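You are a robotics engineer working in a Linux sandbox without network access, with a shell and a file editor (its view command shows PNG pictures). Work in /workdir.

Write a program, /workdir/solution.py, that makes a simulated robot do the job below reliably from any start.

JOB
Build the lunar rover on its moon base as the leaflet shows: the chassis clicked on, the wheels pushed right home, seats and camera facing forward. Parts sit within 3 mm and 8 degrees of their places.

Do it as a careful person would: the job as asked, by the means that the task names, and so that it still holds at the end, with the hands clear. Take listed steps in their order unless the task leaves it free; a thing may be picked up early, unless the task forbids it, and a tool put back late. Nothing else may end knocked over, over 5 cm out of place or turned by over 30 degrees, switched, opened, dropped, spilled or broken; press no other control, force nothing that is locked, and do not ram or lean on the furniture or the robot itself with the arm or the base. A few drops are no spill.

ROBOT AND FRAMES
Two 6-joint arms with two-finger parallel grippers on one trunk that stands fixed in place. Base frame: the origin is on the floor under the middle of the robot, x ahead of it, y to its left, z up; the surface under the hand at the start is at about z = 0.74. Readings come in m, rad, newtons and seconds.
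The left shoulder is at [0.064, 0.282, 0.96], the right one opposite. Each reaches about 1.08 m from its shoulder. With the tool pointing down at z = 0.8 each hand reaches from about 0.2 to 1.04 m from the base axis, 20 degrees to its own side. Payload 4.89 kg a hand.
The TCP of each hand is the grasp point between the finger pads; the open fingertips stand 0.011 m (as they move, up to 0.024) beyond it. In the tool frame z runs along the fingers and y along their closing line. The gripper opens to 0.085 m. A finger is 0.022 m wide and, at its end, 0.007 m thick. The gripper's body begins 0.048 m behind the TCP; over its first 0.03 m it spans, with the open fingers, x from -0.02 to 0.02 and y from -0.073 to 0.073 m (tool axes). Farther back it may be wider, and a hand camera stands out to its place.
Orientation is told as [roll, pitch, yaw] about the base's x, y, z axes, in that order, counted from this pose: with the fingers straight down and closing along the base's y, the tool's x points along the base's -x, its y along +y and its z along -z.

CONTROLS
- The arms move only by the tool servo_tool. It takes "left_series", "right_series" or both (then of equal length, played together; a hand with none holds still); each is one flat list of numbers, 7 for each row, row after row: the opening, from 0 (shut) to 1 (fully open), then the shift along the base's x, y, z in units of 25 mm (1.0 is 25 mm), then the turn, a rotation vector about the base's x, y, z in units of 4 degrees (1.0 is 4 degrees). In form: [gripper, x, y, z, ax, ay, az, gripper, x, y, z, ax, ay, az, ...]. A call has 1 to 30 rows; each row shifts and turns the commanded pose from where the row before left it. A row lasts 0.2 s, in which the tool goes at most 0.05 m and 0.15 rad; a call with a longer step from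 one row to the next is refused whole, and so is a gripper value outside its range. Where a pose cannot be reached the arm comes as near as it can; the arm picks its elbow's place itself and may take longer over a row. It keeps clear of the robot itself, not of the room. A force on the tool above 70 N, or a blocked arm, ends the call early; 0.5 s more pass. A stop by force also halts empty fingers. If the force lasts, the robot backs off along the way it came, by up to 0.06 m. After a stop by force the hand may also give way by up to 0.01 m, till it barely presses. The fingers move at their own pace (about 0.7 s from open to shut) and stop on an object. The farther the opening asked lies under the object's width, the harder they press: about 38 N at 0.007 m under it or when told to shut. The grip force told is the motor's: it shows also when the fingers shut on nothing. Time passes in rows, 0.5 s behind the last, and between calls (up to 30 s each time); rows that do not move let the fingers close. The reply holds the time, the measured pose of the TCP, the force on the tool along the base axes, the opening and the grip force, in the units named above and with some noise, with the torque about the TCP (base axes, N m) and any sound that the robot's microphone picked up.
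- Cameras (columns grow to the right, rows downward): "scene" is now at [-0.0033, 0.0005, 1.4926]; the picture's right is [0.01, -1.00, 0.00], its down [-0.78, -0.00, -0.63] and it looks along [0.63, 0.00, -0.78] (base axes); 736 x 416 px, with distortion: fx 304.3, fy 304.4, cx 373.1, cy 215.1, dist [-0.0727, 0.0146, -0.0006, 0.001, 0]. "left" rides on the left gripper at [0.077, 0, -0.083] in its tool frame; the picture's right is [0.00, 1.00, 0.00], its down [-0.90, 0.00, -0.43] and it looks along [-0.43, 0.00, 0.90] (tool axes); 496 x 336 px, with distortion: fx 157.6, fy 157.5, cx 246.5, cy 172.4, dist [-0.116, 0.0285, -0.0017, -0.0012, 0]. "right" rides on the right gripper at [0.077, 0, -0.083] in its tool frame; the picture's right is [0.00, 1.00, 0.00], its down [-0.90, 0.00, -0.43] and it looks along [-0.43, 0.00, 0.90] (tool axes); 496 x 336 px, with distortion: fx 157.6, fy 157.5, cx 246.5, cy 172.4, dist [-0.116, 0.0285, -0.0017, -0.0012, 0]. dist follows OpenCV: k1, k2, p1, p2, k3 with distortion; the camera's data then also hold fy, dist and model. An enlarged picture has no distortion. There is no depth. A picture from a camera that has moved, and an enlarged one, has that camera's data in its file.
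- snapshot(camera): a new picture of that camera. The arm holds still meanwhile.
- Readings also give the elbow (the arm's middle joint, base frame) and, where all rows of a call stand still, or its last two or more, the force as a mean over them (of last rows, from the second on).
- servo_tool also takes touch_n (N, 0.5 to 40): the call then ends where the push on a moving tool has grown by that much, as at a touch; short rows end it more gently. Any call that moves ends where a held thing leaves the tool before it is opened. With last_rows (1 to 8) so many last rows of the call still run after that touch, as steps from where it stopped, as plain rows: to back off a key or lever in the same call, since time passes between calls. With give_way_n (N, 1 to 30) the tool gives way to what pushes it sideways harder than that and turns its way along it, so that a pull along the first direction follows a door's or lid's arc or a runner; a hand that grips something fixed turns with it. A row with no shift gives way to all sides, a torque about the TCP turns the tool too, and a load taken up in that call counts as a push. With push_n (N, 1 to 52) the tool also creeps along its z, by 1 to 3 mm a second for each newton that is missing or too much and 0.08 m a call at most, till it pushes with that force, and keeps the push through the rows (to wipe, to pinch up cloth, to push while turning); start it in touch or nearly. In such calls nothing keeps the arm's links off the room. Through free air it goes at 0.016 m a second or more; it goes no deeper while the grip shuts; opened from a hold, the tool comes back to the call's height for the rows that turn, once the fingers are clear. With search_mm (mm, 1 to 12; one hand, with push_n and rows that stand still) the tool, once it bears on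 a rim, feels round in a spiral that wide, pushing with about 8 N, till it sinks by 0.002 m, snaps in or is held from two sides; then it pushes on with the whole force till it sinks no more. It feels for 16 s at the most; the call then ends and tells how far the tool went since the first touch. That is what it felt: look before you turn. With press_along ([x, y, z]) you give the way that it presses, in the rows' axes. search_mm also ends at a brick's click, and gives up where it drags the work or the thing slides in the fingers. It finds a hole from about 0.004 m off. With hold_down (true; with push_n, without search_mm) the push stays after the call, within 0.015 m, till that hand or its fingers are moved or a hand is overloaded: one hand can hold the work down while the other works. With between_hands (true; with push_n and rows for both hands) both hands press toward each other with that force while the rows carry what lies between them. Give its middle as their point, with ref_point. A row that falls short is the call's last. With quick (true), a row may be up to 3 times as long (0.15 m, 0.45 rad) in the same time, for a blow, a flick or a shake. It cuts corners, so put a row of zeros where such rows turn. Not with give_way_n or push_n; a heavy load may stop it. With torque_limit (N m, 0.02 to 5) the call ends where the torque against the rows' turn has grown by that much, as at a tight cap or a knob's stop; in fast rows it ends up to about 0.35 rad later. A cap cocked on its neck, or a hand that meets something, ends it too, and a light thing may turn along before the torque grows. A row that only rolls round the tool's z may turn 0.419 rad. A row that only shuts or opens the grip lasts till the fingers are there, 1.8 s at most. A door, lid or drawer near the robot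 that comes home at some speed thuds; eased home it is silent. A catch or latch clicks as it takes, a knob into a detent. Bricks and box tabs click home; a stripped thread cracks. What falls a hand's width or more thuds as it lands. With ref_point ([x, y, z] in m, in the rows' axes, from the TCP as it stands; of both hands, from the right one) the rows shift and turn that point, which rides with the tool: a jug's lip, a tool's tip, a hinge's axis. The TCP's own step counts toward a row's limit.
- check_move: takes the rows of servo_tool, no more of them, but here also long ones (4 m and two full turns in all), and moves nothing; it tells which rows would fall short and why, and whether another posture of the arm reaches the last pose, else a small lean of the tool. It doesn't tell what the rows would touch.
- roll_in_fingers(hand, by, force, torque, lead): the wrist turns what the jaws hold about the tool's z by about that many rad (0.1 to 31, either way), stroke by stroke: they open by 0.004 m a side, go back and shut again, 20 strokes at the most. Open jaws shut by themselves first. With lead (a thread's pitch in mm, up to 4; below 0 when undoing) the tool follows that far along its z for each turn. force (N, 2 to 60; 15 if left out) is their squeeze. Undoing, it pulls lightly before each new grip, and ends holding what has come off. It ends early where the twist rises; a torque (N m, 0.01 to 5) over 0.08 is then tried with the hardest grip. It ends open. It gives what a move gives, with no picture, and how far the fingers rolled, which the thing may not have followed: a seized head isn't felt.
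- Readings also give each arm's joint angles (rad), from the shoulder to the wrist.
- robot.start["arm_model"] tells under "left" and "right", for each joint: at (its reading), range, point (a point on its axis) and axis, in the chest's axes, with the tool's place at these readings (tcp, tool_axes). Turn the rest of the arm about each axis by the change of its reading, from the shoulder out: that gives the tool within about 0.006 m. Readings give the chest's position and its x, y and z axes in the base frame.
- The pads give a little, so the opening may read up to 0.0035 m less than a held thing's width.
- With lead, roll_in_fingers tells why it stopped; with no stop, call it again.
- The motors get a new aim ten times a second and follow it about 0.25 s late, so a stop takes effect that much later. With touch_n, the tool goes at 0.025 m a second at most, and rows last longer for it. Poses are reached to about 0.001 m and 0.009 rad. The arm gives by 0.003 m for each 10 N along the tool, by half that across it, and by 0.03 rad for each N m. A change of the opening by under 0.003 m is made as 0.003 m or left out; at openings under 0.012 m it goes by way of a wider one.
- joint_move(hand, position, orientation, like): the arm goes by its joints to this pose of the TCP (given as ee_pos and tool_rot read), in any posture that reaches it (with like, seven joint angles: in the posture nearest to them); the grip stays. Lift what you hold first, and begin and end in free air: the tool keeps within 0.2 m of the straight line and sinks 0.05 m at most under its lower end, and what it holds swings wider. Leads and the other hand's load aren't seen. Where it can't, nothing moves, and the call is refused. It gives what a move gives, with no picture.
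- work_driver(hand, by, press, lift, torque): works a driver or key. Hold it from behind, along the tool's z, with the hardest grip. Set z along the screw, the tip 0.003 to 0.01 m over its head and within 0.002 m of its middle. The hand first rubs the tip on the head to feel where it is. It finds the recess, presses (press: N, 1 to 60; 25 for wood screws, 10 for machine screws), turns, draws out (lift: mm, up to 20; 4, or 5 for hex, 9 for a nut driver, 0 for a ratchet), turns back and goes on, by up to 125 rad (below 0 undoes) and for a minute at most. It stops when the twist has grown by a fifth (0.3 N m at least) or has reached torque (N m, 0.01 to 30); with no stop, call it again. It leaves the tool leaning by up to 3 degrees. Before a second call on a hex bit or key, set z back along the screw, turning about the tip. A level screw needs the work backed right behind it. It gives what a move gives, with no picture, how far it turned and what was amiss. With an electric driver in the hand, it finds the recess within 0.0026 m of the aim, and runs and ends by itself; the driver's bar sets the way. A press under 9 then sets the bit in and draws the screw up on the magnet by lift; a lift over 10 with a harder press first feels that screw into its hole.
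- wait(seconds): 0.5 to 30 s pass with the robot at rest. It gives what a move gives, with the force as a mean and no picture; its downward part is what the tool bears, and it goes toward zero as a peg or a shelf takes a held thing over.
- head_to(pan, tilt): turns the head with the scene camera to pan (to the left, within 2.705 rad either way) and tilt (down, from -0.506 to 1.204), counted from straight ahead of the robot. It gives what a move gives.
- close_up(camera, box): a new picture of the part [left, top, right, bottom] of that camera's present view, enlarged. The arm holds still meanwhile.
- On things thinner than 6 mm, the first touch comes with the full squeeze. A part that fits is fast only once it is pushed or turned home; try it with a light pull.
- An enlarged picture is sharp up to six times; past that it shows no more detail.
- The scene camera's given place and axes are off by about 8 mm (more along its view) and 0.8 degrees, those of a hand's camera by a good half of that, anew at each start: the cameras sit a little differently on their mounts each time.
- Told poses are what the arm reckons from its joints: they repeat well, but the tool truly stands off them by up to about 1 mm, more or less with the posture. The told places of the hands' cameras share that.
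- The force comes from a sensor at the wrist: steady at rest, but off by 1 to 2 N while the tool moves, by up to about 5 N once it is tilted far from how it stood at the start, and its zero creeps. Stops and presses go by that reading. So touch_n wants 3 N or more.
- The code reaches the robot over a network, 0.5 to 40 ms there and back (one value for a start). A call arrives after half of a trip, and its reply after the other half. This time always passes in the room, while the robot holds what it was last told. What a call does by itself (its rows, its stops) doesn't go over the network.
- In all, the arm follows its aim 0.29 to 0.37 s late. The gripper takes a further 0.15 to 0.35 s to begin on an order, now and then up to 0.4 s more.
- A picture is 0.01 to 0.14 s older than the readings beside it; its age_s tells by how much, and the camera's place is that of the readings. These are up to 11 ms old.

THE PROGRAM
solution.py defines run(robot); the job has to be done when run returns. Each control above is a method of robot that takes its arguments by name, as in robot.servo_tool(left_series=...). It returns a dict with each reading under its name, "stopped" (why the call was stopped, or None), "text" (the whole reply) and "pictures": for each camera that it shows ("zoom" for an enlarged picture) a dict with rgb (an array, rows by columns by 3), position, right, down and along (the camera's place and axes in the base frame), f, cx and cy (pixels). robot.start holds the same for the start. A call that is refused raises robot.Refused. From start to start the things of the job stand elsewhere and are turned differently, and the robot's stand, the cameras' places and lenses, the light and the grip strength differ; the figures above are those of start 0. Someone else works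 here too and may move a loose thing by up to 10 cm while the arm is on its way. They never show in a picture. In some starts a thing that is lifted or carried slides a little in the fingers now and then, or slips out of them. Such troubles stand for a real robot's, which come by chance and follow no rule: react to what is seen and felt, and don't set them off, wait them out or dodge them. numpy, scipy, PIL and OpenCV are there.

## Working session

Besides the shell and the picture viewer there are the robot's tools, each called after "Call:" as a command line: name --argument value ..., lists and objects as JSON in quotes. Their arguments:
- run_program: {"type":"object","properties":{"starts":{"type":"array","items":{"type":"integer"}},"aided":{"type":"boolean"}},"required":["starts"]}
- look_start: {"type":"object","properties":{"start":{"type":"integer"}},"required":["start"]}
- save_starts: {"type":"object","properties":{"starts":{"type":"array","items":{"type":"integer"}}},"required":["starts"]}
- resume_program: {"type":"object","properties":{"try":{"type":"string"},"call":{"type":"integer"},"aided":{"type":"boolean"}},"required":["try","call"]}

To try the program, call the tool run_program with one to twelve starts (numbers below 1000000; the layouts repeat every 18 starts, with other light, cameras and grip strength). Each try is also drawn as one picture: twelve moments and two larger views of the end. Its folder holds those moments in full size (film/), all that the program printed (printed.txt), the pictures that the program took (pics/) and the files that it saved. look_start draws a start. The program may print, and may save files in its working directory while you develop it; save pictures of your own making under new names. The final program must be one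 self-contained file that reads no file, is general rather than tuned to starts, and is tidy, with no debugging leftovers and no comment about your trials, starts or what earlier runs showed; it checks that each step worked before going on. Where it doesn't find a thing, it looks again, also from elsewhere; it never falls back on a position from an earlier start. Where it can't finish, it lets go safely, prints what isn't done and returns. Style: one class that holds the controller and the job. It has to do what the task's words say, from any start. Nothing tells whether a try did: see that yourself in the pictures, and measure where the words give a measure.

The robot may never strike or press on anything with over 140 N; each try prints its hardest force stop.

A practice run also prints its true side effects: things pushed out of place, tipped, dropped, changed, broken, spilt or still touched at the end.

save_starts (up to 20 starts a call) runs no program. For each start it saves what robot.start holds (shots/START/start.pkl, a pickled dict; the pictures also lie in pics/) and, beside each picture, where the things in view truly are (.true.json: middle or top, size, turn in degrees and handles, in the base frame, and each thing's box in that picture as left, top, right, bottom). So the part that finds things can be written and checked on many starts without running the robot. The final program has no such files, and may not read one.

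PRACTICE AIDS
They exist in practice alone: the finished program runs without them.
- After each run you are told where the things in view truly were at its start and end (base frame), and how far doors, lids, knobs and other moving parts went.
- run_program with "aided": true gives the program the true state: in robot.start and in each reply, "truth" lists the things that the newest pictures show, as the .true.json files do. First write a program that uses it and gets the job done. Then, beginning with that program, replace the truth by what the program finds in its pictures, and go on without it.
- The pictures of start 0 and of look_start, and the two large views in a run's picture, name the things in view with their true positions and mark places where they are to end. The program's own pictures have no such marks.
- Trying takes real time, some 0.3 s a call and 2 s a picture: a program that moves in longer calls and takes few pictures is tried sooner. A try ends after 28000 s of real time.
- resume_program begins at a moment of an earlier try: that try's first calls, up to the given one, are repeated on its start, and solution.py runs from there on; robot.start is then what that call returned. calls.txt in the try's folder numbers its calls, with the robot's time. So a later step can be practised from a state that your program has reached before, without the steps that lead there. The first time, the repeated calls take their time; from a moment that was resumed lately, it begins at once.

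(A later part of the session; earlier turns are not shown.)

```bash
cd /workdir/dev; cat core.py
```

```text
"""Builds the lunar rover on its moon base.

The kit's parts are known by their shapes and paints. The head's camera finds them, the hands' cameras place them
closely, and each is gripped gently, pushed home by feel and looked at again before the next one is taken.
Poses are 4 x 4 matrices in the robot's base frame, in metres; most functions also take stacks of them.
"""
import collections
import contextlib
import functools
import itertools
from types import SimpleNamespace as Record

import cv2
import numpy as np
from scipy.spatial import KDTree
from scipy.spatial.transform import Rotation

MM = 0.001
TABLE, MAT, WALLS = 0.74, 0.008, 0.76
EX, EY, EZ = np.eye(3)
SIDES = (-1, 1)
ANYHOW = np.eye(6)
LEVEL = ANYHOW[[0, 1, 5]]


# ---------------------------------------------------------------- poses

def unit(v):
    return v / (np.linalg.norm(v, axis=-1, keepdims=True) + 1e-12)


def turn(vector):
    return Rotation.from_rotvec(vector).as_matrix()


def pose(rot=np.eye(3), at=(0, 0, 0)):
    rot, at = np.asarray(rot, float), np.asarray(at, float)
    out = np.zeros(np.broadcast_shapes(rot.shape[:-2], at.shape[:-1]) + (4, 4))
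    out[..., :3, :3], out[..., :3, 3], out[..., 3, 3] = rot, at, 1
    return out


def shift(*at):
    return pose(at=at if len(at) == 3 else at[0])


def inv(p):
    return np.linalg.inv(p)


def carry(p, points):
    """The points, given in the frame of the pose(s) p, in the outer frame."""
    return points @ np.swapaxes(p[..., :3, :3], -1, -2) + p[..., None, :3, 3]


def angle(a, b):
    return np.degrees(np.arccos(np.clip(np.sum(unit(a) * unit(b), -1), -1, 1)))


# ---------------------------------------------------------------- shapes (given in mm)

def box(x, y, z, paint="", bevel=0.0, sharp=True):
    """A block; a single figure reaches to both sides. Only a sharp solid's edges are looked for."""
    span = np.array([(-s, s) if np.isscalar(s) else sorted(s) for s in (x, y, z)]) * MM
    return Record(form="box", span=span, paint=paint, bevel=bevel * MM, sharp=sharp)


def drum(axis, centre, span, radius, paint="", sharp=True):
    """A cylinder or cone along an axis; centre holds its other two coordinates."""
    foot = np.insert(np.array(centre, float), axis, 0) * MM
    return Record(form="drum", axis=axis, foot=foot, span=np.array(span) * MM,
                  radius=np.resize(radius, 2) * MM, paint=paint, sharp=sharp)


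def border(polygon, normal):
    """The printed lines round a polygon on a face with this normal."""
    return [(a, b, normal) for a, b in zip(polygon, np.roll(polygon, -1, 0))]


def frame(x, y, z, normal):
    return border([(-x, -y, z), (x, -y, z), (x, y, z), (-x, y, z)], normal)


def cell(x, y, half_x, half_y, z):
    """The middles of the four borders of a printed cell."""
    return ([((x + side * half_x, y - 1, z), (x + side * half_x, y + 1, z), EZ) for side in SIDES]
            + [((x - 1, y + side * half_y, z), (x + 1, y + side * half_y, z), EZ) for side in SIDES])


def circle(z, radius):
    t = np.linspace(0, 2 * np.pi, round(2 * radius), endpoint=False)
    radius /= np.cos(t[1] / 2)
    return border(np.c_[radius * np.cos(t), radius * np.sin(t), np.full_like(t, z)], EZ if z > 0 else -EZ)


def steps(a, b, gap):
    """The middles of the equal pieces, about gap long, of the way from a to b."""
    count = max(1, round(np.linalg.norm(np.subtract(b, a)) / gap))
    return a + np.multiply.outer((np.arange(count) + 0.5) / count, np.subtract(b, a))


def flat_grid(half_x, half_y, gap):
    return np.array(list(itertools.product(steps(-half_x, half_x, gap), steps(-half_y, half_y, gap), [0])))


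def ring(solid, count):
    """Radial and tangent directions round a drum."""
    u, v = np.roll(np.eye(3), -solid.axis - 1, 0)[:2]
    t = (np.arange(count)[:, None] + 0.5) * 2 * np.pi / count
    return u * np.cos(t) + v * np.sin(t), v * np.cos(t) - u * np.sin(t)


def planes(solid):
    """Outward normals and offsets of the planes that bound a solid."""
    if solid.form == "box":
        return np.r_[-np.eye(3), np.eye(3)], np.r_[-solid.span[:, 0], solid.span[:, 1]]
    along, radial = np.eye(3)[solid.axis], ring(solid, 12)[0]
    side = unit(radial - along * np.diff(solid.radius) / np.diff(solid.span))
    rim = solid.foot + along * solid.span[0] + radial * solid.radius[0]
    return np.r_[side, [-along, along]], np.r_[np.sum(side * rim, 1), -solid.span[0], solid.span[1]]


def corners(solid):
    if solid.form == "box":
        return np.array(list(itertools.product(*solid.span)))
    along, radial = np.eye(3)[solid.axis], ring(solid, 12)[0]
    return np.concatenate([solid.foot + along * h + radial * r for h, r in zip(solid.span, solid.radius)])


def solid_edges(solid, gap):
    """Rows of: point, tangent, the two faces' normals, rounding radius, side (for a drum's limbs)."""
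    if solid.form == "box":
        inner = solid.span + [solid.bevel, -solid.bevel]
        for k, i, j in itertools.product(range(3), (0, 1), (0, 1)):
            a, b = (k + 1) % 3, (k + 2) % 3
            ends = np.zeros((2, 3))
            ends[:, k], ends[:, a], ends[:, b] = inner[k], inner[a, i], inner[b, j]
            for p in steps(*ends, gap):
                yield *p, *np.eye(3)[k], *np.eye(3)[a] * (2 * i - 1), *np.eye(3)[b] * (2 * j - 1), solid.bevel, 0
        return
    along = np.eye(3)[solid.axis]
    slope = (np.diff(solid.radius) / np.diff(solid.span))[0]
    for i in (0, 1):
        for radial, tangent in zip(*ring(solid, max(8, round(2 * np.pi * solid.radius[i] / gap)))):
            p = solid.foot + along * solid.span[i] + radial * solid.radius[i]
            yield *p, *tangent, *along * (2 * i - 1), *unit(radial - along * slope), 0, 0
    if abs(slope) < 0.3:
        for h, side in itertools.product(steps(*solid.span, gap), (-1, 1)):
            yield *(solid.foot + along * h), *along, *np.zeros(6), np.interp(h, solid.span, solid.radius), side


def solid_skin(solid, gap):
    """Rows of: a point of the surface, its normal."""
    if solid.form == "box":
        for k, i in itertools.product(range(3), (0, 1)):
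            grid = [solid.span[a, i:i + 1] if a == k else steps(*solid.span[a], gap) for a in range(3)]
            for p in itertools.product(*grid):
                yield *p, *np.eye(3)[k] * (2 * i - 1)
        return
    along = np.eye(3)[solid.axis]
    slope = (np.diff(solid.radius) / np.diff(solid.span))[0]
    rings = [(h, np.interp(h, solid.span, solid.radius), None) for h in steps(*solid.span, gap / np.hypot(1, slope))]
    rings += [(solid.span[i], r, along * (2 * i - 1)) for i in (0, 1) for r in steps(0, solid.radius[i], gap)]
    for h, r, normal in rings:
        for radial in ring(solid, max(3, round(2 * np.pi * r / gap)))[0]:
            yield *(solid.foot + along * h + radial * r), *(unit(radial - along * slope) if normal is None else normal)


def inside(hulls, points, margin=0.0):
    return np.any([(points @ n.T < d + margin).all(-1) for n, d in hulls], 0)


def shape(solids, lines=(), gap=2.0):
    """A thing's model: its solids, and samples of its edges and its surface.

    lines are printed borders: (start, end, the face's normal).
    """
    gap *= MM
    hulls = [planes(s) for s in solids]
    edges, owner, skin, paint = [], [], [], []
    for k, solid in enumerate(solids):
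        others = [h for h in hulls if h is not hulls[k]] or [(np.zeros((1, 3)), np.full(1, -1.0))]
        rows = np.array(list(solid_edges(solid, gap)))
        corner = rows[:, :3] + (rows[:, 6:9] + rows[:, 9:12]) * rows[:, 12:13]
        first, second = rows[:, 6:9] * 0.3 * MM, rows[:, 9:12] * 0.3 * MM
        a, b, both = (inside(others, corner + d) for d in (first - second, second - first, first + second))
        rows = rows[((rows[:, 13] != 0) | ~((a & b) | ((a | b) & ~both))) & solid.sharp]
        edges += list(rows)
        owner += [k] * len(rows)
        rows = np.array(list(solid_skin(solid, 2 * gap)))
        rows = rows[~inside(others, rows[:, :3] + rows[:, 3:] * 0.3 * MM)]
        skin += list(rows)
        paint += [solid.paint] * len(rows)
    for start, end, normal in lines:
        for p in steps(np.multiply(start, MM), np.multiply(end, MM), gap):
            edges.append((*p, *unit(np.subtract(end, start)), *normal, *normal, 0, 0))
            owner.append(-1)
    edges, skin = np.array(edges), np.array(skin)
    points = np.r_[skin[:, :3], edges[edges[:, 13] == 0, :3]]
    middle = (points.min(0) + points.max(0)) / 2
    plain = (KDTree(edges[:, :3]).query(skin[:, :3])[0] > 2.5 * MM) & (np.array(paint) != "gold")
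    return Record(solids=solids, hulls=hulls, round=all(solid.form == "drum" for solid in solids),
                  point=edges[:, :3], tangent=edges[:, 3:6], face_a=edges[:, 6:9], face_b=edges[:, 9:12],
                  rounding=edges[:, 12], limb=edges[:, 13], owner=np.array(owner),
                  skin=skin[:, :3], skin_normal=skin[:, 3:], skin_paint=np.array(paint), plain=plain, points=points,
                  middle=middle, size=np.linalg.norm(points - middle, axis=1).mean(), grain=0.55 * gap)


def thing(solids, lines=(), gap=2.0, fine_lines=()):
    """A model with a rougher one for searching."""
    return Record(**vars(shape(solids, [*lines, *fine_lines], gap)), rough=shape(solids, lines, 2 * gap))


def shaded(hulls, points, eye, margin, owner=None):
    """Which points have one of the solids, grown by margin, between them and the eye."""
    hidden = np.zeros(points.shape[:-1], bool)
    for k, (normal, offset) in enumerate(hulls):
        here, there = (np.float32(ends) @ np.float32(normal.T) - np.float32(offset + margin) for ends in (points, eye))
        t = here / (here - there + 1e-12)
        enter = np.where(here > 0, np.where(there > 0, 2, t), 0).max(-1)
        leave = np.where(there > 0, t, 1).min(-1)
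        hidden = hidden | (enter < leave) & (True if owner is None else owner != k)
    return hidden


def outline(model, eye):
    """The edge samples as seen from the eye(s) (model's frame): their places, and weights (0: unseen)."""
    eye = eye[..., None, :]
    sight = unit(eye - model.point)
    a, b = np.sum(model.face_a * sight, -1), np.sum(model.face_b * sight, -1)
    middle = unit(model.face_a + model.face_b)
    side = unit(np.cross(model.tangent, sight))
    side *= np.where(model.limb != 0, model.limb, np.sign(np.sum(side * middle, -1)))[..., None]
    contour = a * b <= 0
    points = model.point + model.rounding[:, None] * np.where(contour[..., None], side, middle)
    crease = 0.5 * np.clip((np.minimum(a, b) - 0.08) / 0.15, 0, 1)
    weight = np.where(contour, 1.0, crease) * np.sqrt(1.001 - np.sum(model.tangent * sight, -1) ** 2)
    return points, weight * ~shaded(model.hulls, points, eye, -0.25 * MM, model.owner)


# ---------------------------------------------------------------- pictures

def as_view(picture, mount=np.eye(4)):
    """An undistorted picture with its camera's pose, as told and as corrected by the mount."""
    u, _, vt = np.linalg.svd(np.array([picture[k] for k in ("right", "down", "along")], float).T)
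    told = pose(u @ vt, picture["position"])
    return Record(rgb=picture["rgb"], f=picture["f"], centre=np.array([picture["cx"], picture["cy"]]),
                  told=told, camera=told @ mount, levels={}, screens=[])


def project(view, points):
    q = (points - view.camera[:3, 3]) @ view.camera[:3, :3]
    return q[..., :2] / np.maximum(q[..., 2:], 0.01) * view.f + view.centre, q


def sample(image, uv):
    flat = uv.reshape(-1, 2).astype(np.float32)
    rows = np.resize(flat, (-(-len(flat) // 1024), 1024, 2))
    out = cv2.remap(image, rows, None, cv2.INTER_LINEAR).reshape((-1,) + image.shape[2:])
    return out[:len(flat)].reshape(uv.shape[:-1] + image.shape[2:])


def level(view, point, grain):
    """The view at about this many metres to a pixel at the point, with its gradients' tensor."""
    native = project(view, point)[1][2] / view.f
    scale = 2 ** (max(0, round(2 * np.log2(max(grain / native, 0.1)))) / 2)
    if scale not in view.levels:
        image = cv2.resize(view.rgb, None, fx=1 / scale, fy=1 / scale, interpolation=cv2.INTER_AREA)
        tensor = np.zeros((*image.shape[:2], 4), np.float32)
        for colour in cv2.split(image):
            smooth = cv2.GaussianBlur(np.float32(colour), (0, 0), 0.9 if scale == 1 else 0.6)
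            gx, gy = (cv2.Scharr(smooth, cv2.CV_32F, dx, 1 - dx) / 32 for dx in (1, 0))
            for k, (a, b) in enumerate(((gx, gx), (gx, gy), (gy, gy), (smooth, 1))):
                tensor[..., k] += a * b / 3
        view.levels[scale] = Record(image=image, tensor=tensor, f=view.f / scale,
                                    centre=(view.centre + 0.5) / scale - 0.5, stack=[])
    return Record(**vars(view.levels[scale]), camera=view.camera, screens=view.screens)


def edge_strength(tensor, normal):
    """The gradient across an edge with this normal, and how surely (0 to 1) such an edge is there."""
    nx, ny = normal[..., 0], normal[..., 1]
    across = np.maximum(tensor[..., 0] * nx * nx + 2 * tensor[..., 1] * nx * ny + tensor[..., 2] * ny * ny, 0)
    aligned = across / (tensor[..., 0] + tensor[..., 2] + 1e-3)
    floor = (0.9 + 0.018 * tensor[..., 3]) ** 2
    return np.sqrt(across), across / (across + floor) * aligned ** 4


def in_picture(view, uv):
    return ((uv > 3) & (uv < np.array(view.tensor.shape[1::-1]) - 4)).all(-1)


def unscreened(view, points):
    """Which of the points no other known thing hides."""
    free = np.ones(points.shape[:-1], bool)
    for model, at in view.screens:
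        back = inv(at)
        free &= ~shaded(model.hulls, carry(back, points), carry(back, view.camera[None, :3, 3]), 1.2 * MM)
    return free


def edge_pixels(model, poses, points, view):
    """The edge samples' pixels, their places in the camera's frame, and the edges' normals in the picture."""
    uv, q = project(view, points)
    tangent = model.tangent @ np.swapaxes(poses[:, :3, :3], 1, 2) @ view.camera[:3, :3]
    along = unit(tangent[..., :2] * q[..., 2:] - q[..., :2] * tangent[..., 2:])
    return uv, q, np.stack([-along[..., 1], along[..., 0]], -1)


def match_edges(model, poses, view, reach):
    """For the model at each pose, looks for the picture's edges within reach pixels of its own.

    Gives for each sample: the miss (pixels), how sure it is, the sample's weight, its place, and
    the miss's gradient by that place.
    """
    eye = view.camera[:3, 3]
    points, weight = outline(model, carry(inv(poses), eye[None])[:, 0])
    points = carry(poses, points)
    uv, q, normal = edge_pixels(model, poses, points, view)
    weight = weight * in_picture(view, uv) * unscreened(view, points)
    seen = weight > 0
    offsets = np.arange(-np.ceil(reach) - 1, np.ceil(reach) + 2)
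    miss, sure = np.zeros(weight.shape), np.zeros(weight.shape)
    if seen.any():
        n = normal[seen][:, None]
        slope, strength = edge_strength(sample(view.tensor, uv[seen][:, None] + offsets[:, None] * n), n)
        before, here, after = slope[:, :-2], slope[:, 1:-1], slope[:, 2:]
        peak = (here >= before) & (here > after)
        where = offsets[1:-1] + peak * 0.5 * (after - before) / np.maximum(2 * here - before - after, 1e-6)
        strength = strength[:, 1:-1] * peak
        liking = strength * np.sqrt(here / (here.max(1, keepdims=True) + 1e-6)) * np.exp(-(where / reach) ** 2)
        best = np.arange(len(here)), liking.argmax(1)
        miss[seen], sure[seen] = where[best], strength[best]
    inward = -np.sum(normal * q[..., :2], -1, keepdims=True) / q[..., 2:]
    gradient = np.concatenate([normal, inward], -1) * (view.f / q[..., 2:]) @ view.camera[:3, :3].T
    return Record(miss=miss, sure=sure, weight=weight, points=points, gradient=gradient, uv=uv)


def trust(found, reach):
    return found.weight * found.sure / (1 + (found.miss / (0.35 * reach)) ** 2) ** 2


def fit(model, poses, views, grains, ways=ANYHOW):
    """Draws each pose onto the edges in the views, from coarse to fine grain (m to a pixel).

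    ways holds the moves that it may make, each as a shift and a turn about its middle. Round things don't spin.
    """
    poses = np.array(poses, float).reshape(-1, 4, 4)
    ways = np.array(ways) / np.repeat([1, model.size], 3)
    for grain in grains:
        levels = [level(v, carry(poses, model.middle[None]).mean((0, 1)), grain) for v in views]
        for reach in (5, 3.5, 2.5):
            pivot = carry(poses, model.middle[None])
            found = [match_edges(model, poses, v, reach) for v in levels]
            f = Record(**{k: np.concatenate([getattr(m, k) for m in found], 1) for k in vars(found[0])})
            rows = np.concatenate([f.gradient, np.cross(f.points - pivot, f.gradient)], -1) @ ways.T
            damping, miss = 0.05 * np.mean(f.gradient ** 2) * np.eye(len(ways)), f.miss
            for spread in (2.0, 1.0, 1.0):
                weighted = np.swapaxes(rows * trust(f, reach * spread)[..., None], 1, 2)
                amounts = np.linalg.solve(weighted @ rows + damping, weighted @ miss[..., None])
                f.miss = miss - (rows @ amounts)[..., 0]
            step, axis = amounts[..., 0] @ ways, poses[:, :3, 2] * model.round
            step[:, 3:] -= axis * np.sum(axis * step[:, 3:], 1, keepdims=True)
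            poses = shift(pivot[:, 0] + step[:, :3]) @ pose(turn(step[:, 3:])) @ shift(-pivot[:, 0]) @ poses
    return poses


def support(model, poses, views, grain):
    """For each pose, the share of its visible edges that the views show in their place."""
    poses = np.reshape(poses, (-1, 4, 4))
    hits = total = 0
    for view in views:
        f = match_edges(model, poses, level(view, carry(poses, model.middle[None]).mean((0, 1)), grain), 2.0)
        hits = hits + np.sum(f.weight * np.minimum(1, 1.3 * f.sure) * np.exp(-(f.miss / 1.3) ** 2), 1)
        total = total + f.weight.sum(1)
    return hits / (total + 1)


def mosaic(pictures):
    """One view from overlapping enlargements that one camera took from one place."""
    f = np.median([p["f"] for p in pictures])
    corners = np.array([(np.array([(0, 0), p["rgb"].shape[1::-1]]) - (p["cx"], p["cy"])) * f / p["f"]
                        for p in pictures])
    centre = -corners[:, 0].min(0)
    size = tuple(int(n) for n in corners[:, 1].max(0) + centre)
    total, weights = np.zeros(size[::-1] + (3,), np.float32), np.zeros(size[::-1] + (1,), np.float32)
    for p in pictures:
        k = f / p["f"]
        warp = np.array([[k, 0, centre[0] - k * p["cx"]], [0, k, centre[1] - k * p["cy"]]])
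        ramps = [np.minimum(np.arange(n), np.arange(n)[::-1]) ** 2 for n in p["rgb"].shape[:2]]
        weight = cv2.warpAffine(np.outer(*ramps).astype(np.float32), warp, size)[..., None]
        total += cv2.warpAffine(p["rgb"], warp, size, flags=cv2.INTER_CUBIC, borderMode=cv2.BORDER_REPLICATE) * weight
        weights += weight
    rgb = np.round(total / np.maximum(weights, 1e-6)).astype(np.uint8)
    return dict(pictures[0], rgb=rgb, f=f, cx=centre[0], cy=centre[1])


def calibrate(views, things, grains, doubt):
    """Finds how the views' camera sits on its mount, together with the things' poses.

    things holds (model, pose, ways); doubt is the mount's expected error (3 shifts, 3 turns).
    The views are corrected in place; gives the mount and the poses.
    """
    mount, poses = inv(views[0].told) @ views[0].camera, [at for _, at, _ in things]
    for grain, reach in itertools.product(grains, (5, 3.5, 2.5)):
        count = 6 + 6 * len(things)
        stiff, pull = np.zeros((count, count)), np.zeros(count)
        for view, (k, (model, _, ways)) in itertools.product(views, enumerate(things)):
            f = match_edges(model, poses[k][None], level(view, poses[k][:3, 3], grain), reach)
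            gradient, points, axes = f.gradient[0], f.points[0], view.camera[:3, :3]
            rows = np.zeros((len(points), count))
            rows[:, :6] = -np.c_[gradient @ axes, np.cross(points - view.camera[:3, 3], gradient) @ axes]
            rows[:, 6 * k + 6:6 * k + 12] = np.c_[gradient, np.cross(points - poses[k][:3, 3], gradient)] * ways.sum(0)
            weighted = rows.T * trust(f, 1.5 * reach)[0] / 4
            stiff, pull = stiff + weighted @ rows, pull + weighted @ f.miss[0]
        prior = 1 / np.square(doubt)
        pull[:6] -= prior * np.r_[mount[:3, 3], Rotation.from_matrix(mount[:3, :3]).as_rotvec()]
        step = np.linalg.solve(stiff + np.diag(np.r_[prior, np.full(count - 6, 1e3)]), pull).reshape(-1, 6)
        mount = mount @ pose(turn(step[0, 3:]), step[0, :3])
        poses = [pose(turn(s[3:]) @ at[:3, :3], at[:3, 3] + s[:3]) for s, at in zip(step[1:], poses)]
        for view in views:
            view.camera = view.told @ mount
    return mount, poses
```

```bash
cd /workdir/dev; cat find.py models.py; cat t32.py t33.py t35.py t35s.sh tsall.sh ts.py
```

```text
from core import *
from scipy import sparse

# ---------------------------------------------------------------- searching a picture

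# For each paint: stretches of tint (log red/green, log blue/green), each with its range of brightness.
PAINTS = dict(
    mat=[((-0.17, 0.15), (-0.28, 0.23), (50, 200)), ((-0.22, 0.18), (-0.5, 0.4), (1, 60))],
    wood=[((0.08, -0.27), (0.29, -0.47), (20, 260))],
    navy=[((-0.3, 0.4), (-0.65, 0.6), (10, 170)), ((-0.06, 0.26), (-0.3, 0.7), (25, 200))],
    black=[((-0.1, 0.08), (0.1, -0.12), (1, 85))],
    grey=[((-0.07, 0.05), (0.07, -0.11), (35, 240))],
    white=[((-0.05, 0.03), (0.07, -0.11), (65, 260))],
    gold=[((0.05, -0.6), (0.45, -1.8), (15, 260))],
    orange=[((0.45, -0.25), (0.9, -0.6), (20, 260)), ((0.7, -0.2), (0.95, -1.1), (20, 150))],
    red=[((0.5, -0.05), (1.2, -0.25), (20, 260))],
)
CHANNELS = ["", *PAINTS]


def tints(image):
    """Each pixel's tint, freed of the camera's colour cast where the mat shows it, and its brightness."""
    red, green, blue = (cv2.GaussianBlur(np.float32(colour), (0, 0), 0.7) + 3 for colour in cv2.split(image))
    u, v, light = np.log(red / green), np.log(blue / green), (red + green + blue) / 3 - 2
    lit_mat = (np.hypot(u + 0.23, v - 0.19) < 0.14) & (light > 70)
    if lit_mat.mean() > 0.04:
        u, v = u - np.median(u[lit_mat]) - 0.23, v - np.median(v[lit_mat]) + 0.19
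    return u, v, light


def paint_maps(u, v, light):
    """For each paint, how well (0 to 1) each pixel speaks for a thing of that paint; under "", for any thing."""
    spread = 0.055 + 1.5 / light
    like = {}
    for paint, stretches in PAINTS.items():
        for (u0, v0), (u1, v1), (dim, bright) in stretches:
            du, dv = u1 - u0, v1 - v0
            t = np.clip(((u - u0) * du + (v - v0) * dv) / (du * du + dv * dv), 0, 1)
            off = ((u - u0 - t * du) ** 2 + (v - v0 - t * dv) ** 2) / spread ** 2
            off += (np.log(np.clip(light, dim, bright) / light) / 0.2) ** 2
            like[paint] = np.maximum(like.get(paint, 0), np.exp(-off / 2))
    ground = np.maximum(like["mat"], like["wood"])
    thing = np.max([like[p] for p in like if p not in ("mat", "wood")], 0) + 0.03
    maps = {p: (0.7 * like[p] + 0.3 * thing) / (ground + thing) for p in like}
    return maps | {"": thing / (ground + thing), "mat": like["mat"] / (ground + thing)}


def cues(seen):
    """A level's maps (0 to 255), stacked: edges in eight directions, then the paints."""
    if not seen.stack:
        stack, colours = np.zeros((8 + len(CHANNELS), *seen.image.shape[:2]), np.uint8), tints(seen.image)
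        for k, t in enumerate(np.arange(8) * np.pi / 8):
            sureness = edge_strength(seen.tensor, np.float32([np.cos(t), np.sin(t)]))[1]
            stack[k] = 255 * np.minimum(cv2.GaussianBlur(sureness, (0, 0), 0.9), 1)
        for top in range(0, len(seen.image), 64):
            paints = paint_maps(*(layer[top:top + 64] for layer in colours))
            stack[8:, top:top + 64] = [255 * paints[paint] for paint in CHANNELS]
        seen.stack.append(stack)
    return seen.stack[0]


def hit_plane(view, uv, height):
    """Where the rays through these pixels meet the level plane(s)."""
    ray = np.concatenate([(uv - view.centre) / view.f, np.ones_like(uv[..., :1])], -1) @ view.camera[:3, :3].T
    eye = view.camera[:3, 3]
    return eye + ray * ((height - eye[2]) / np.minimum(ray[..., 2], -1e-3))[..., None]


def skin_samples(model, poses, view):
    """The surface samples' pixels, the channels of their paints, and their weights (0: unseen)."""
    eye = carry(inv(poses), view.camera[None, :3, 3])
    facing = np.sum(unit(eye - model.skin) * model.skin_normal, -1)
    weight = np.where(facing > 0.2, facing, 0) * ~shaded(model.hulls, model.skin + model.skin_normal * 0.3 * MM, eye, 0)
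    channel = 8 + np.array([CHANNELS.index(p) for p in model.skin_paint])
    points = carry(poses, model.skin)
    return points, np.broadcast_to(channel, weight.shape), weight * (model.skin_paint != "")


def search(model, turns, view, point, radius, floor, keep):
    """The poses that suit the view best, among those of these turns that rest on the floor near the point."""
    seen = level(view, point, model.grain)
    rough = model.rough
    height = floor - ((rough.points - model.middle) @ turns[:, 2].T).min(0)
    centre = project(seen, point)[0]

    def standing(uv):
        return pose(turns, hit_plane(seen, uv, height) - turns @ model.middle)

    poses = standing(centre)
    points, weight = outline(rough, carry(inv(poses), seen.camera[None, :3, 3])[:, 0])
    uv, _, normal = edge_pixels(rough, poses, carry(poses, points), seen)
    channel = np.round(np.arctan2(normal[..., 1], normal[..., 0]) * 8 / np.pi).astype(int) % 8
    skin, skin_channel, skin_weight = skin_samples(rough, poses, seen)
    uv = np.round(np.concatenate([uv, project(seen, skin)[0]], 1)).astype(int)
    channel = np.c_[channel, skin_channel]
    weight = np.concatenate([share * w / (w.sum(1, keepdims=True) + 1)
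                             for share, w in ((0.65, weight), (0.35, skin_weight))], 1)
    reach = int(radius * seen.f / project(seen, point)[1][2]) + 1
    stack = cues(seen)
    rows = np.nonzero(weight)[0]
    uv, channel, weight = uv[weight > 0], channel[weight > 0], weight[weight > 0]
    low, high = uv.min(0) - reach, uv.max(0) + reach + 1
    xs, ys = (np.clip(np.arange(low[k], high[k]), 0, stack.shape[2 - k] - 1) for k in (0, 1))
    patches = np.lib.stride_tricks.sliding_window_view(stack[:, ys[:, None], xs], (2 * reach + 1,) * 2, (1, 2))
    cells, columns = np.unique(np.ravel_multi_index((channel, *(uv - low - reach).T[::-1]), patches.shape[:3]),
                               return_inverse=True)
    table = sparse.csr_matrix((weight.astype(np.float32), (rows, columns)), (len(turns), len(cells)))
    cells = np.unravel_index(cells, patches.shape[:3])
    scores = np.hstack([table @ patches[..., line, :][cells] for line in range(2 * reach + 1)])
    offsets = np.stack(np.unravel_index(scores.argmax(1), patches.shape[3:])[::-1], -1) - reach
    best = np.argsort(-scores.max(1))[:keep]
    return standing(centre + offsets)[best]


def merit(model, poses, views, grain):
    """How well (0 to 1) each pose suits the views: edges and paints are there, faces are plain, and enough shows."""
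    poses = np.reshape(poses, (-1, 4, 4))
    sums = np.zeros((6, len(poses)))
    for view in views:
        seen = level(view, carry(poses, model.middle[None]).mean((0, 1)), model.grain)
        points, channel, facing = skin_samples(model, poses, seen)
        uv = project(seen, points)[0]
        weight = facing * in_picture(seen, uv) * unscreened(seen, points)
        x, y = np.moveaxis(np.round(uv).astype(int) * (weight > 0)[..., None], -1, 0)
        plain = weight * model.plain
        paint, clutter = cues(seen)[channel, y, x] / 255, cues(seen)[:8, y, x].max(0) / 255
        sums += np.sum([weight * paint, weight, plain * clutter, plain, weight, facing], 2)
    painted, cluttered, shown = sums[::2] / (sums[1::2] + 1)
    return (0.7 * support(model, poses, views, grain) + 0.3 * painted - 0.25 * (cluttered - 0.2)
            - 0.8 * np.maximum(0.45 - shown, 0))


def disc(radius):
    return cv2.getStructuringElement(cv2.MORPH_ELLIPSE, (2 * int(radius) + 1,) * 2)


def table_edge(view, mat):
    """How far the table reaches before the mat's middle; the mat's y points away from the robot."""
    depths = np.arange(0.17, 0.34, 0.002)
    grid = np.array([[(x, -depth, -0.008) for x in np.linspace(-0.4, 0.4, 40)] for depth in depths])
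    light = np.log(sample(view.rgb, project(view, carry(mat, grid))[0]).mean(2) + 20)
    drop = np.median(light[:-3] - light[3:], 1)
    return depths[np.argmax(drop > 0.6 * drop.max()) + 2]


def woodwork(view, mat):
    """The points of the mat on which wooden pegs and cradles stand."""
    seen = level(view, mat[:3, 3], 2 * MM)
    grid = carry(mat, flat_grid(0.38, 0.14, 3 * MM))
    return grid[sample(cues(seen)[8 + CHANNELS.index("wood")], project(seen, grid)[0]) > 110]


def spots(model, view, floor, region):
    """The points within the region that show a patch of about the model's size and paint, the likeliest first."""
    middle = hit_plane(view, np.array(view.rgb.shape[1::-1]) / 2, floor)
    seen = level(view, middle, 2 * min(model.grain, 2 * MM))
    things, own = cues(seen)[[8, 8 + CHANNELS.index(model.solids[0].paint)]] / np.float32(255)
    size = model.size * seen.f / project(seen, middle)[1][2]
    taken = cv2.morphologyEx(np.uint8(cv2.GaussianBlur(things, (0, 0), 2) > 0.4), cv2.MORPH_OPEN, disc(2 * size))
    for other, at in view.screens:
        for solid in other.solids:
            cv2.fillConvexPoly(taken, cv2.convexHull(project(seen, carry(at, corners(solid)))[0].astype(np.int32)), 1)
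    table = cv2.fillConvexPoly(np.zeros_like(taken), cv2.convexHull(project(seen, region)[0].astype(np.int32)), 1)
    free = table > cv2.dilate(taken, disc(2))
    response = cv2.GaussianBlur(own * free, (0, 0), 0.5 * size)
    response -= 0.3 * cv2.GaussianBlur(things * free, (0, 0), 1.5 * size)
    peaks = np.argwhere((response == cv2.dilate(response, disc(0.7 * size))) & (response > 0.03))
    peaks = peaks[np.argsort(-response[tuple(peaks.T)])]
    return hit_plane(seen, peaks[:, ::-1], floor + model.middle[2])


def postures(ups, yaw_step, yaw_range=360):
    """The turns that point each of these directions of a model upward, at every yaw."""
    ups = unit(np.array(ups, float) + [0, 1e-6, 0])
    tips = turn(unit(np.cross(ups, EZ)) * np.radians(angle(ups, EZ))[:, None])
    yaws = turn(np.outer(np.radians(np.arange(0, yaw_range, yaw_step)), EZ))
    return (yaws @ tips[:, None]).reshape(-1, 3, 3)
from find import *

# ---------------------------------------------------------------- the kit (mm; +x is the rover's rear)

SOCKET = frame(3.3, 6.3, 0, -EZ)
PEGS = [(-86, 0), (-55, 0), (-26, 0), (9, -14.5), (9, 14.5), (52, 0)]
AXLES = (-64.4, 64.4)

MODELS = dict(
    mat=thing([box(400, 160, (-8, 0), "mat")], gap=12),
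    leaflet=thing([box(210, (0, 282), (-1, 0), "white")], gap=10),
    base=thing(
        [box(125, 85, (18.6, 19.1), "grey"), box(125, 85, (0, 18.6), sharp=False)]
        + [solid for x, r in ((-30, 4.2), (30, 6.2)) for solid in (
            drum(2, (x, 0), (19.1, 40), 9, "black"), drum(2, (x, 0), (40, 47), r, "grey"),
            drum(2, (x, 0), (47, 48), (r, r - 1), "grey"))], gap=4),
    chassis=thing(
        [box(100, 28, (0, 12), "grey", 0.3), drum(2, (88, 0), (12, 23.5), 3.8, "black")]
        + [box((x - 3, x + 3), (y - 6, y + 6), (12, 19.5), "black") for x, y in PEGS]
        + [drum(1, (x, 6), (-y, y), r, sharp=False) for x in AXLES for y, r in ((34, 5.5), (52.5, 3.3))], gap=3),
    wheel=thing(
        [drum(2, (0, 0), (-7, 7), 24, "black"), drum(2, (0, 0), (-9, -7), (22.2, 24), "black"),
         drum(2, (0, 0), (7, 9), (24, 22.2), "black"), drum(2, (0, 0), (-9.05, 9.05), 17.7, sharp=False),
         drum(2, (0, 0), (-9.1, 9.1), 8, "red", sharp=False)],
        [line for side in SIDES for r in (17.7, 8) for line in circle(9.1 * side, r)], gap=2.5),
    seat=thing(
        [box(12, 12.5, (0, 12), "navy", 0.3), box((7, 12), 12.5, (12, 39), "navy", 1)],
        SOCKET + [((7, -10, z + e), (7, 10, z + e), -EX) for z in (19, 26, 33) for e in (-1.4, 1.4)]),
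    console=thing([box(7, 15, (0, 30), "black", 0.3), box((7, 14.5), 10, (25.1, 29.2), "red", 1)], SOCKET),
    chest=thing(
        [box(13, 18, (0, 20), "orange", 0.3)],
        SOCKET + [line for y in (-13.5, -10.5, 10.5, 13.5) for line in (
            ((-13, y, 20), (13, y, 20), EZ), ((13, y, 0), (13, y, 20), EX), ((-13, y, 0), (-13, y, 20), -EX))]),
    camera=thing(
        [box(7, 10, (0, 23), "white", 0.3), box((-14, 10), 10, (23, 37.7), "white", 0.4),
         drum(0, (0, 30.1), (-23, -14), 6.2, "black")], SOCKET),
    battery=thing([box(16, 19, (0, 22), "gold", 0.3), box(3, 6, (22, 29.5), "black")], SOCKET),
    roof=thing(
        [box(13, 23, (0, 11), "navy"), box(20, 28, (11, 13.7), "navy", sharp=False), box(20, 28, (13.7, 14.2), "navy")],
        SOCKET + frame(18.4, 26.3, 14.2, EZ),
        fine_lines=[line for i in range(-2, 2) for j in range(-3, 3)
                    for line in cell(9.5 * i + 4.75, 8.9 * j + 4.45, 4.15, 3.85, 14.2)]),
    mast=thing(
        [drum(2, (0, 0), (0, 14), 10, "grey"), drum(2, (0, 0), (14, 18), (10, 6), "grey"),
         drum(2, (0, 0), (18, 62), 6, "grey"), drum(2, (0, 0), (62, 71.5), 3.5, "grey")], circle(0, 4.3)),
    dish=thing(
        [drum(2, (0, 0), (0, 12), 8, "white"), drum(2, (0, 0), (12, 17.2), (8, 24), "white"),
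         drum(2, (0, 0), (17.2, 25.7), 24, "white"), drum(2, (0, 0), (25.7, 30.8), (2.3, 1.9), "red")], circle(0, 4)),
)

AROUND = np.c_[np.cos(np.arange(8) * np.pi / 4), np.sin(np.arange(8) * np.pi / 4), np.zeros(8)]
FACES = np.r_[np.eye(3), -np.eye(3)]


def leanings(ups):
    """These axis directions, and each of them leant over in eight ways, as on the mat's edge."""
    return [up + 0.38 * np.roll(way, np.abs(up).argmax() + 1) for up in ups for way in [0 * EZ, *AROUND]]


def meridian(last):
    return [(np.sin(t), 0, np.cos(t)) for t in np.radians(np.arange(0, last + 1, 10))]


TURNS = dict(
    chassis=postures(leanings([EZ])[:1], 5), wheel=postures(meridian(90), 10), mast=postures(meridian(130), 12),
    dish=postures(meridian(180), 15), **{k: postures(leanings(FACES), 15) for k in ("seat", "console", "camera")},
    **{k: postures(leanings(FACES[[0, 1, 2, 5]]), 15) for k in ("chest", "battery", "roof")})

# The merit at which a part counts as seen from afar; those that a smaller one could be taken for come first.
SEEN = dict(chassis=0.6, dish=0.7, roof=0.58, wheel=0.52, chest=0.62, battery=0.68, camera=0.7, seat=0.63, console=0.64,
            mast=0.6)
LOOKALIKES = dict(seat=["roof"], console=["wheel"], camera=["dish"], battery=["chest"])

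LEAFLET_TURNS = postures([EZ], 3)[75:106] @ turn(np.radians(70) * EX)

# The patches by which each part may be pinched: the closing axis, and the box between the pads.
GRIPS = dict(
    chassis=[(1, box(14, 28, (0, 12)))],
    wheel=[(1, box(1, 24, 7))],
    seat=[(axis, box(12, 12.5, (0, 12))) for axis in (0, 1)],
    console=[(1, box(7, 15, (0, 30))), (0, box((-7, 14.7), 9, (25.5, 29)))],
    chest=[(axis, box(13, 18, (0, 20))) for axis in (0, 1)],
    camera=[(1, box((-12, 9), 10, (18, 38))), (0, box((-23, 10), 4, (26, 34)))],
    battery=[(axis, box(16, 19, (0, 22))) for axis in (0, 1)],
    roof=[(axis, patch) for axis in (0, 1) for patch in (box(20, 28, (11, 14.2)), box(13, 23, (0, 10)))],
    mast=[(1, box(1, 6, (28, 58)))],
    dish=[(1, box(1, 24, (17.2, 25.7)))],
)

# The turns that leave each part the same.
SAME = {kind: pose(postures([EZ], step)) for kind, step in dict(
    base=360, chassis=360, seat=360, console=360, camera=360, chest=180, battery=180, roof=180,
    wheel=15, mast=15, dish=15).items()}
SAME["wheel"] = np.r_[SAME["wheel"], SAME["wheel"] @ pose(turn(np.pi * EY))]


def place(name, kind, at, way=-EZ, depth=7.5, rot=np.eye(3), on=None):
    """Where a part belongs (given from the chassis' foot, kept from the base's), its way on, and how deep it goes."""
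    return Record(name=name, kind=kind, home=pose(rot, np.add(at, (0, 0, 40)) * MM), way=way, depth=depth * MM, on=on,
                  slack=(3.6 if way[2] else 2.5) * MM)


STEPS = [
    place("chassis", "chassis", (0, 0, 0), depth=8),
    *[place(f"{end} {hand} wheel", "wheel", (x, 43 * side, 6), -side * EY, 18.5, turn(np.pi / 2 * EX))
      for end, x in zip(("front", "rear"), AXLES) for hand, side in zip(("left", "right"), SIDES)],
    *[place(f"{hand} seat", "seat", (9, 14.5 * side, 12)) for hand, side in zip(("left", "right"), SIDES)],
    place("console", "console", (-26, 0, 12)),
    place("chest", "chest", (-55, 0, 12)),
    place("camera", "camera", (-86, 0, 12)),
    place("battery", "battery", (52, 0, 12)),
    place("roof", "roof", (52, 0, 34), on="battery"),
    place("mast", "mast", (88, 0, 12), depth=11.5),
    place("dish", "dish", (88, 0, 74), depth=9.5, on="mast"),
]
from rv import *
import scenes,json,time
from PIL import Image
from scenes import builder
np.set_printoptions(precision=3,suppress=True)
def pics(run):
    d=f'/workdir/runs/{run}'
    calls=[int(l.split()[0]) for l in open(d+'/calls.txt') if 'close_up' in l]
    P=sorted(glob.glob(d+'/pics/*zoom*.png'),key=lambda p:int(p.split('/')[-1].split('_')[0]))
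    D=dict(zip(calls,P)); return lambda c: dict(json.load(open(D[c][:-3]+'json')),rgb=np.array(Image.open(D[c]).convert('RGB')))
if __name__=='__main__':
    get=pics('034_start2025')
    first=[int(l.split()[0]) for l in open('/workdir/runs/034_start2025/calls.txt') if 'close_up' in l][:12]
    me=builder(); v=as_view(mosaic([get(c) for c in first])); v.hand=[]; me.find_stage(v)
    me.base.at=pose(turn([0,0,np.radians(-88.7)]),[.693,-.028,.748]); me.calibrate_scene(v)
    pic=mosaic([get(c) for c in range(485,497)])
    v=as_view(pic,me.scene_mount); v.hand=[]; me.find_stage(v)
    for p,s in zip(me.parts[:12],STEPS[:12]): p.at=me.base.at@s.home; p.step=s
    me.screen([v],me.things()); M=MODELS['mast']; true=np.array([.733,-.229,.756])
    S=spots(M,v,TABLE+MAT,me.bench); print(len(S),S[:8],np.linalg.norm((S-true)[:,:2],axis=1).argmin(),np.linalg.norm((S-true)[:,:2],axis=1).min())
    room=me.room()
    for p in (true,hit_plane(v,project(v,true)[0],.748+M.middle[2])):
        f=locate(room,'mast',[v],p,.02,[.748]); print(f.merit,centre(f),angle(f.at[:3,2],EZ))
    uv=project(v,true)[0].astype(int); crop=v.rgb[uv[1]-100:uv[1]+100,uv[0]-150:uv[0]+150]
    L=level(v,true,2*min(M.grain,2*MM)); c=cues(L); u=project(L,true)[0].astype(int); k=v.f/L.f; a,b=int(100/k),int(150/k)
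    ims=[cv2.resize(crop,(600,400),interpolation=cv2.INTER_CUBIC)]+[cv2.resize(np.dstack([c[8+CHANNELS.index(n)][u[1]-a:u[1]+a,u[0]-b:u[0]+b]]*3),(600,400),interpolation=cv2.INTER_NEAREST) for n in ('','grey','mat')]
    mont(ims,2,'/tmp/o.png'); print(crop[95:105,145:155].reshape(-1,3).mean(0),crop[:20,:20].reshape(-1,3).mean(0))
    hv=[as_view(get(c)) for c in (480,482)]
    for r in (.02,.04):
      for p in (np.array([.711,-.254,.783]),true):
        f=locate(room,'mast',hv,p,r,[.746]); print(r,p,f.merit,centre(f),angle(f.at[:3,2],EZ))
    def ov(w,T,grain,scale=3):
        L=level(w,T[:3,3],grain); f=match_edges(M,T[None],L,2.0); k=w.f/L.f
        c=project(w,carry(T,M.middle[None])[0])[0].astype(int); x0,y0=max(c[0]-100,0),max(c[1]-100,0)
        im=cv2.resize(np.ascontiguousarray(w.rgb[y0:y0+200,x0:x0+200]),None,fx=scale,fy=scale,interpolation=cv2.INTER_CUBIC)
        im=np.pad(im,((0,200*scale-im.shape[0]),(0,200*scale-im.shape[1]),(0,0)))
        for uv,wt,s,m in zip(f.uv[0],f.weight[0],f.sure[0],f.miss[0]):
            if wt>0:
                p=(((uv+.5)*k-[x0,y0])*scale-.5)*16
                cv2.circle(im,(int(p[0]),int(p[1])),24,(0,255,0) if s>0.4 and abs(m)<1 else (255,255,0) if s>.4 else (255,0,255),-1,cv2.LINE_AA,4)
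        return im
    f0=locate(room,'mast',[v],true,.02,[.748]); f1=locate(room,'mast',hv,true,.02,[.746])
    print(support(M,f0.at,[v],.5*MM),merit(M,f0.at,[v],.5*MM),unrest(room,M,f0.at[None]),support(M,f1.at,hv,.5*MM),merit(M,f1.at,hv,.5*MM))
    V=[u for u in load('028_start153') if 571<u['call']<=578]; vs=[view(u) for u in V]
    f2=locate(room,'mast',vs,np.array([.661,-.308,.756]),.02,[.746]); print(f2.merit,centre(f2),support(M,f2.at,vs,.5*MM))
    mont([ov(v,f0.at,.5*MM),ov(hv[0],f1.at,.5*MM),ov(hv[1],f1.at,.5*MM),ov(vs[0],f2.at,.5*MM),ov(vs[1],f2.at,.5*MM)],3,'/tmp/o.png')
from t32 import *
import os
def case_head(run,calls,first=None):
    get=pics(run); first=[int(l.split()[0]) for l in open(f'/workdir/runs/{run}/calls.txt') if 'close_up' in l][:12]
    me=builder(); v=as_view(mosaic([get(c) for c in first])); v.hand=[]; me.find_stage(v)
    me.base.at=pose(turn([0,0,np.radians(-88.6)]),[.6927,-.028,.748]); me.calibrate_scene(v)
    v=as_view(mosaic([get(c) for c in calls]),me.scene_mount); v.hand=[]; me.find_stage(v)
    for p,s in zip(me.parts[:12],STEPS[:12]): p.at=me.base.at@s.home; p.step=s
    me.screen([v],me.things()); return me,v
def jitter(room,f,views,n=40,seed=0):
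    M=f.model; lone=len(views)==1; R=np.random.default_rng(seed)
    ways=np.diag([1,1,.3,.7,.7,1]) if lone else ANYHOW
    c=centre(f); P=shift(c+R.normal(0,2*MM,(n,3))*[1,1,.3 if lone else 1])@pose(turn(R.normal(0,.05,(n,3))))@shift(-c)@f.at
    P=fit(M,P,views,[.5*MM],ways); s=merit(M,P,views,.5*MM)-unrest(room,M,P)*(.3 if lone else 1)
    return np.sort(s)[::-1][:6], carry(P[s.argmax()],M.middle[None])[0], angle(P[s.argmax()][:3,2],EZ)
if __name__=='__main__':
    for run,calls,true in (('034_start2025',range(485,497),[.733,-.229,.756]),('028_start153',range(582,594),[.661,-.308,.756])):
        me,v=case_head(run,calls); room=me.room(); true=np.array(true)
        f=locate(room,'mast',[v],true,.02,[.748]); print(run,f.merit,centre(f),jitter(room,f,[v]))
    V=[u for u in load('028_start153') if 571<u['call']<=578]; vs=[view(u) for u in V]
    f=locate(room,'mast',vs,np.array([.661,-.308,.756]),.02,[.746]); print(f.merit,centre(f),jitter(room,f,vs))
"""head calibration on all first scenes; args: old|new, extra noise factor, shard"""
from t32 import *
from data import kind
import sys,os
mode,noise,shard=sys.argv[1],float(sys.argv[2]),int(sys.argv[3])
names=sorted(n[:-4] for n in os.listdir('/tmp/first'))[shard::2] if len(sys.argv)<5 else sys.argv[4:]
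def cal(me,v):
    try: me.calibrate_scene(v)
    except me.Setback: pass
R=np.random.default_rng(shard)
for n in names:
    pic,tr=pickle.load(open(f'/tmp/first/{n}.pkl','rb'))
    t=next(t for t in tr if kind(t)=='base'); at=pose(turn([0,0,np.radians(t['yaw'])]),np.array(t['centre'])-[0,0,.024])
    me=builder(); v=as_view(pic); v.hand=[]
    v.told=v.told@pose(turn(R.normal(0,.008*noise,3)),R.normal(0,1,3)*[.005,.005,.012]*noise); v.camera=v.told.copy()
    t0=time.time(); ok=me.find_stage(v)
    if not ok: print(n,'NO STAGE',flush=True); continue
    s0=merit(MODELS['base'],me.base.at,[v],.7*MM)[0]; e0=(me.base.at-at)[:2,3]*1e3
    me.base.at=fit(MODELS['base'],at,[v],[],LEVEL)[0]; cal(me,v); me.calibrated=True; me.base.at=at; me.find_stage(v)
    s=merit(MODELS['base'],at,[v],.5*MM)[0]; m=me.scene_mount
    print(f"{n:14s} first {s0:.2f} {e0.round()} base {s:.2f} mat {merit(MODELS['mat'],me.mat.at,[v],2*MM)[0]:.2f} {merit(MODELS['mat'],me.mat.at,[v],1*MM)[0]:.2f}",(me.mat.at[:2,3]*1e3).round(1),'mount',(m[:3,3]*1e3).round(),(Rotation.from_matrix(m[:3,:3]).as_rotvec()*1e3).round(),f'{time.time()-t0:.0f}s',flush=True)
#!/bin/bash
export PYTHONPATH=.:$PYTHONPATH OMP_NUM_THREADS=1
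(timeout 280 python t35.py x $1 0 > /tmp/a.txt 2>&1 & timeout 280 python t35.py x $1 1 > /tmp/b.txt 2>&1; wait); cat /tmp/a.txt /tmp/b.txt | sort > /tmp/cal.txt
python - <<'P'
import re,numpy as np
L=open('/tmp/cal.txt').read().split('\n'); F=[];B=[];M=[]
for l in L:
    m=re.search(r'first ([\d.]+).*base ([\d.]+) mat ([\d.]+)',l)
    if not m: print(l); continue
    F.append(float(m[1]));B.append(float(m[2]));M.append(float(m[3]))
    if F[-1]<.55 or B[-1]<.78: print(l)
for n,x in (('first',F),('base',B),('mat',M)): print(n,len(x),np.percentile(x,[0,5,50]).round(2))
P
#!/bin/bash
N=($(ls /tmp/sc | sed 's/.pkl//')); H=$((${#N[@]}/2)); (OMP_NUM_THREADS=1 timeout 570 python ts.py ${N[@]:0:$H} > /tmp/a.txt 2>&1 & OMP_NUM_THREADS=1 timeout 570 python ts.py ${N[@]:$H} > /tmp/b.txt 2>&1; wait); cat /tmp/a.txt /tmp/b.txt
from scenes import *
import job,time
np.set_printoptions(precision=2,suppress=True,linewidth=200)
def go(name,verbose=False):
    pic,mount,base,tr=pickle.load(open(f'/tmp/sc/{name}.pkl','rb'))
    me=builder(); me.base=Record(kind='base',model=MODELS['base'],at=base); me.scene_mount=mount
    v=as_view(pic,mount); v.hand=[]; me.find_stage(v); F=[]
    def loc(*a,**k): F.append(locate(*a,**k)); return F[-1]
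    job.locate=loc; t0=time.time(); me.spot(v,[],me.bench); line=f'{name} {len(F)} {time.time()-t0:.0f}s '
    for p in me.parts:
        if p.at is None: line+=f'[{p.kind} MISSING] '; continue
        c=centre(p); t=min([t for t in tr if kind(t)==p.kind],key=lambda t:np.linalg.norm(t['centre']-c)); d=np.linalg.norm(t['centre']-c)*1e3
        s=next((f for f in F if f.at is p.at),None); s=s.merit if s else 0
        riv=max([(f.merit,f.kind) for f in F if f.kind!=p.kind and np.linalg.norm((centre(f)-c)[:2])<.022],default=(0,''))
        if d>12 or s<.66 or riv[0]>s-.05: line+=f"{p.kind} {s:.2f}{'!!%.0f'%d if d>12 else ''}{f'({riv[1]} {riv[0]:.2f})' if riv[0]>s-.05 else ''} "
    print(line,flush=True)
    if verbose:
        for f in F:
            c=centre(f); t=min(tr,key=lambda t:np.linalg.norm(t['centre']-c)); print(f'   {f.kind} {f.merit:.2f} T{angle(f.at[:3,2],EZ):.0f} on {kind(t)} {np.linalg.norm(t["centre"]-c)*1e3:.0f}') if f.merit>.55 and np.linalg.norm(t['centre']-c)<.04 else 0
    return me,v,F
if __name__=='__main__':
    for n in sys.argv[1:]: go(n,len(sys.argv)==2)
```

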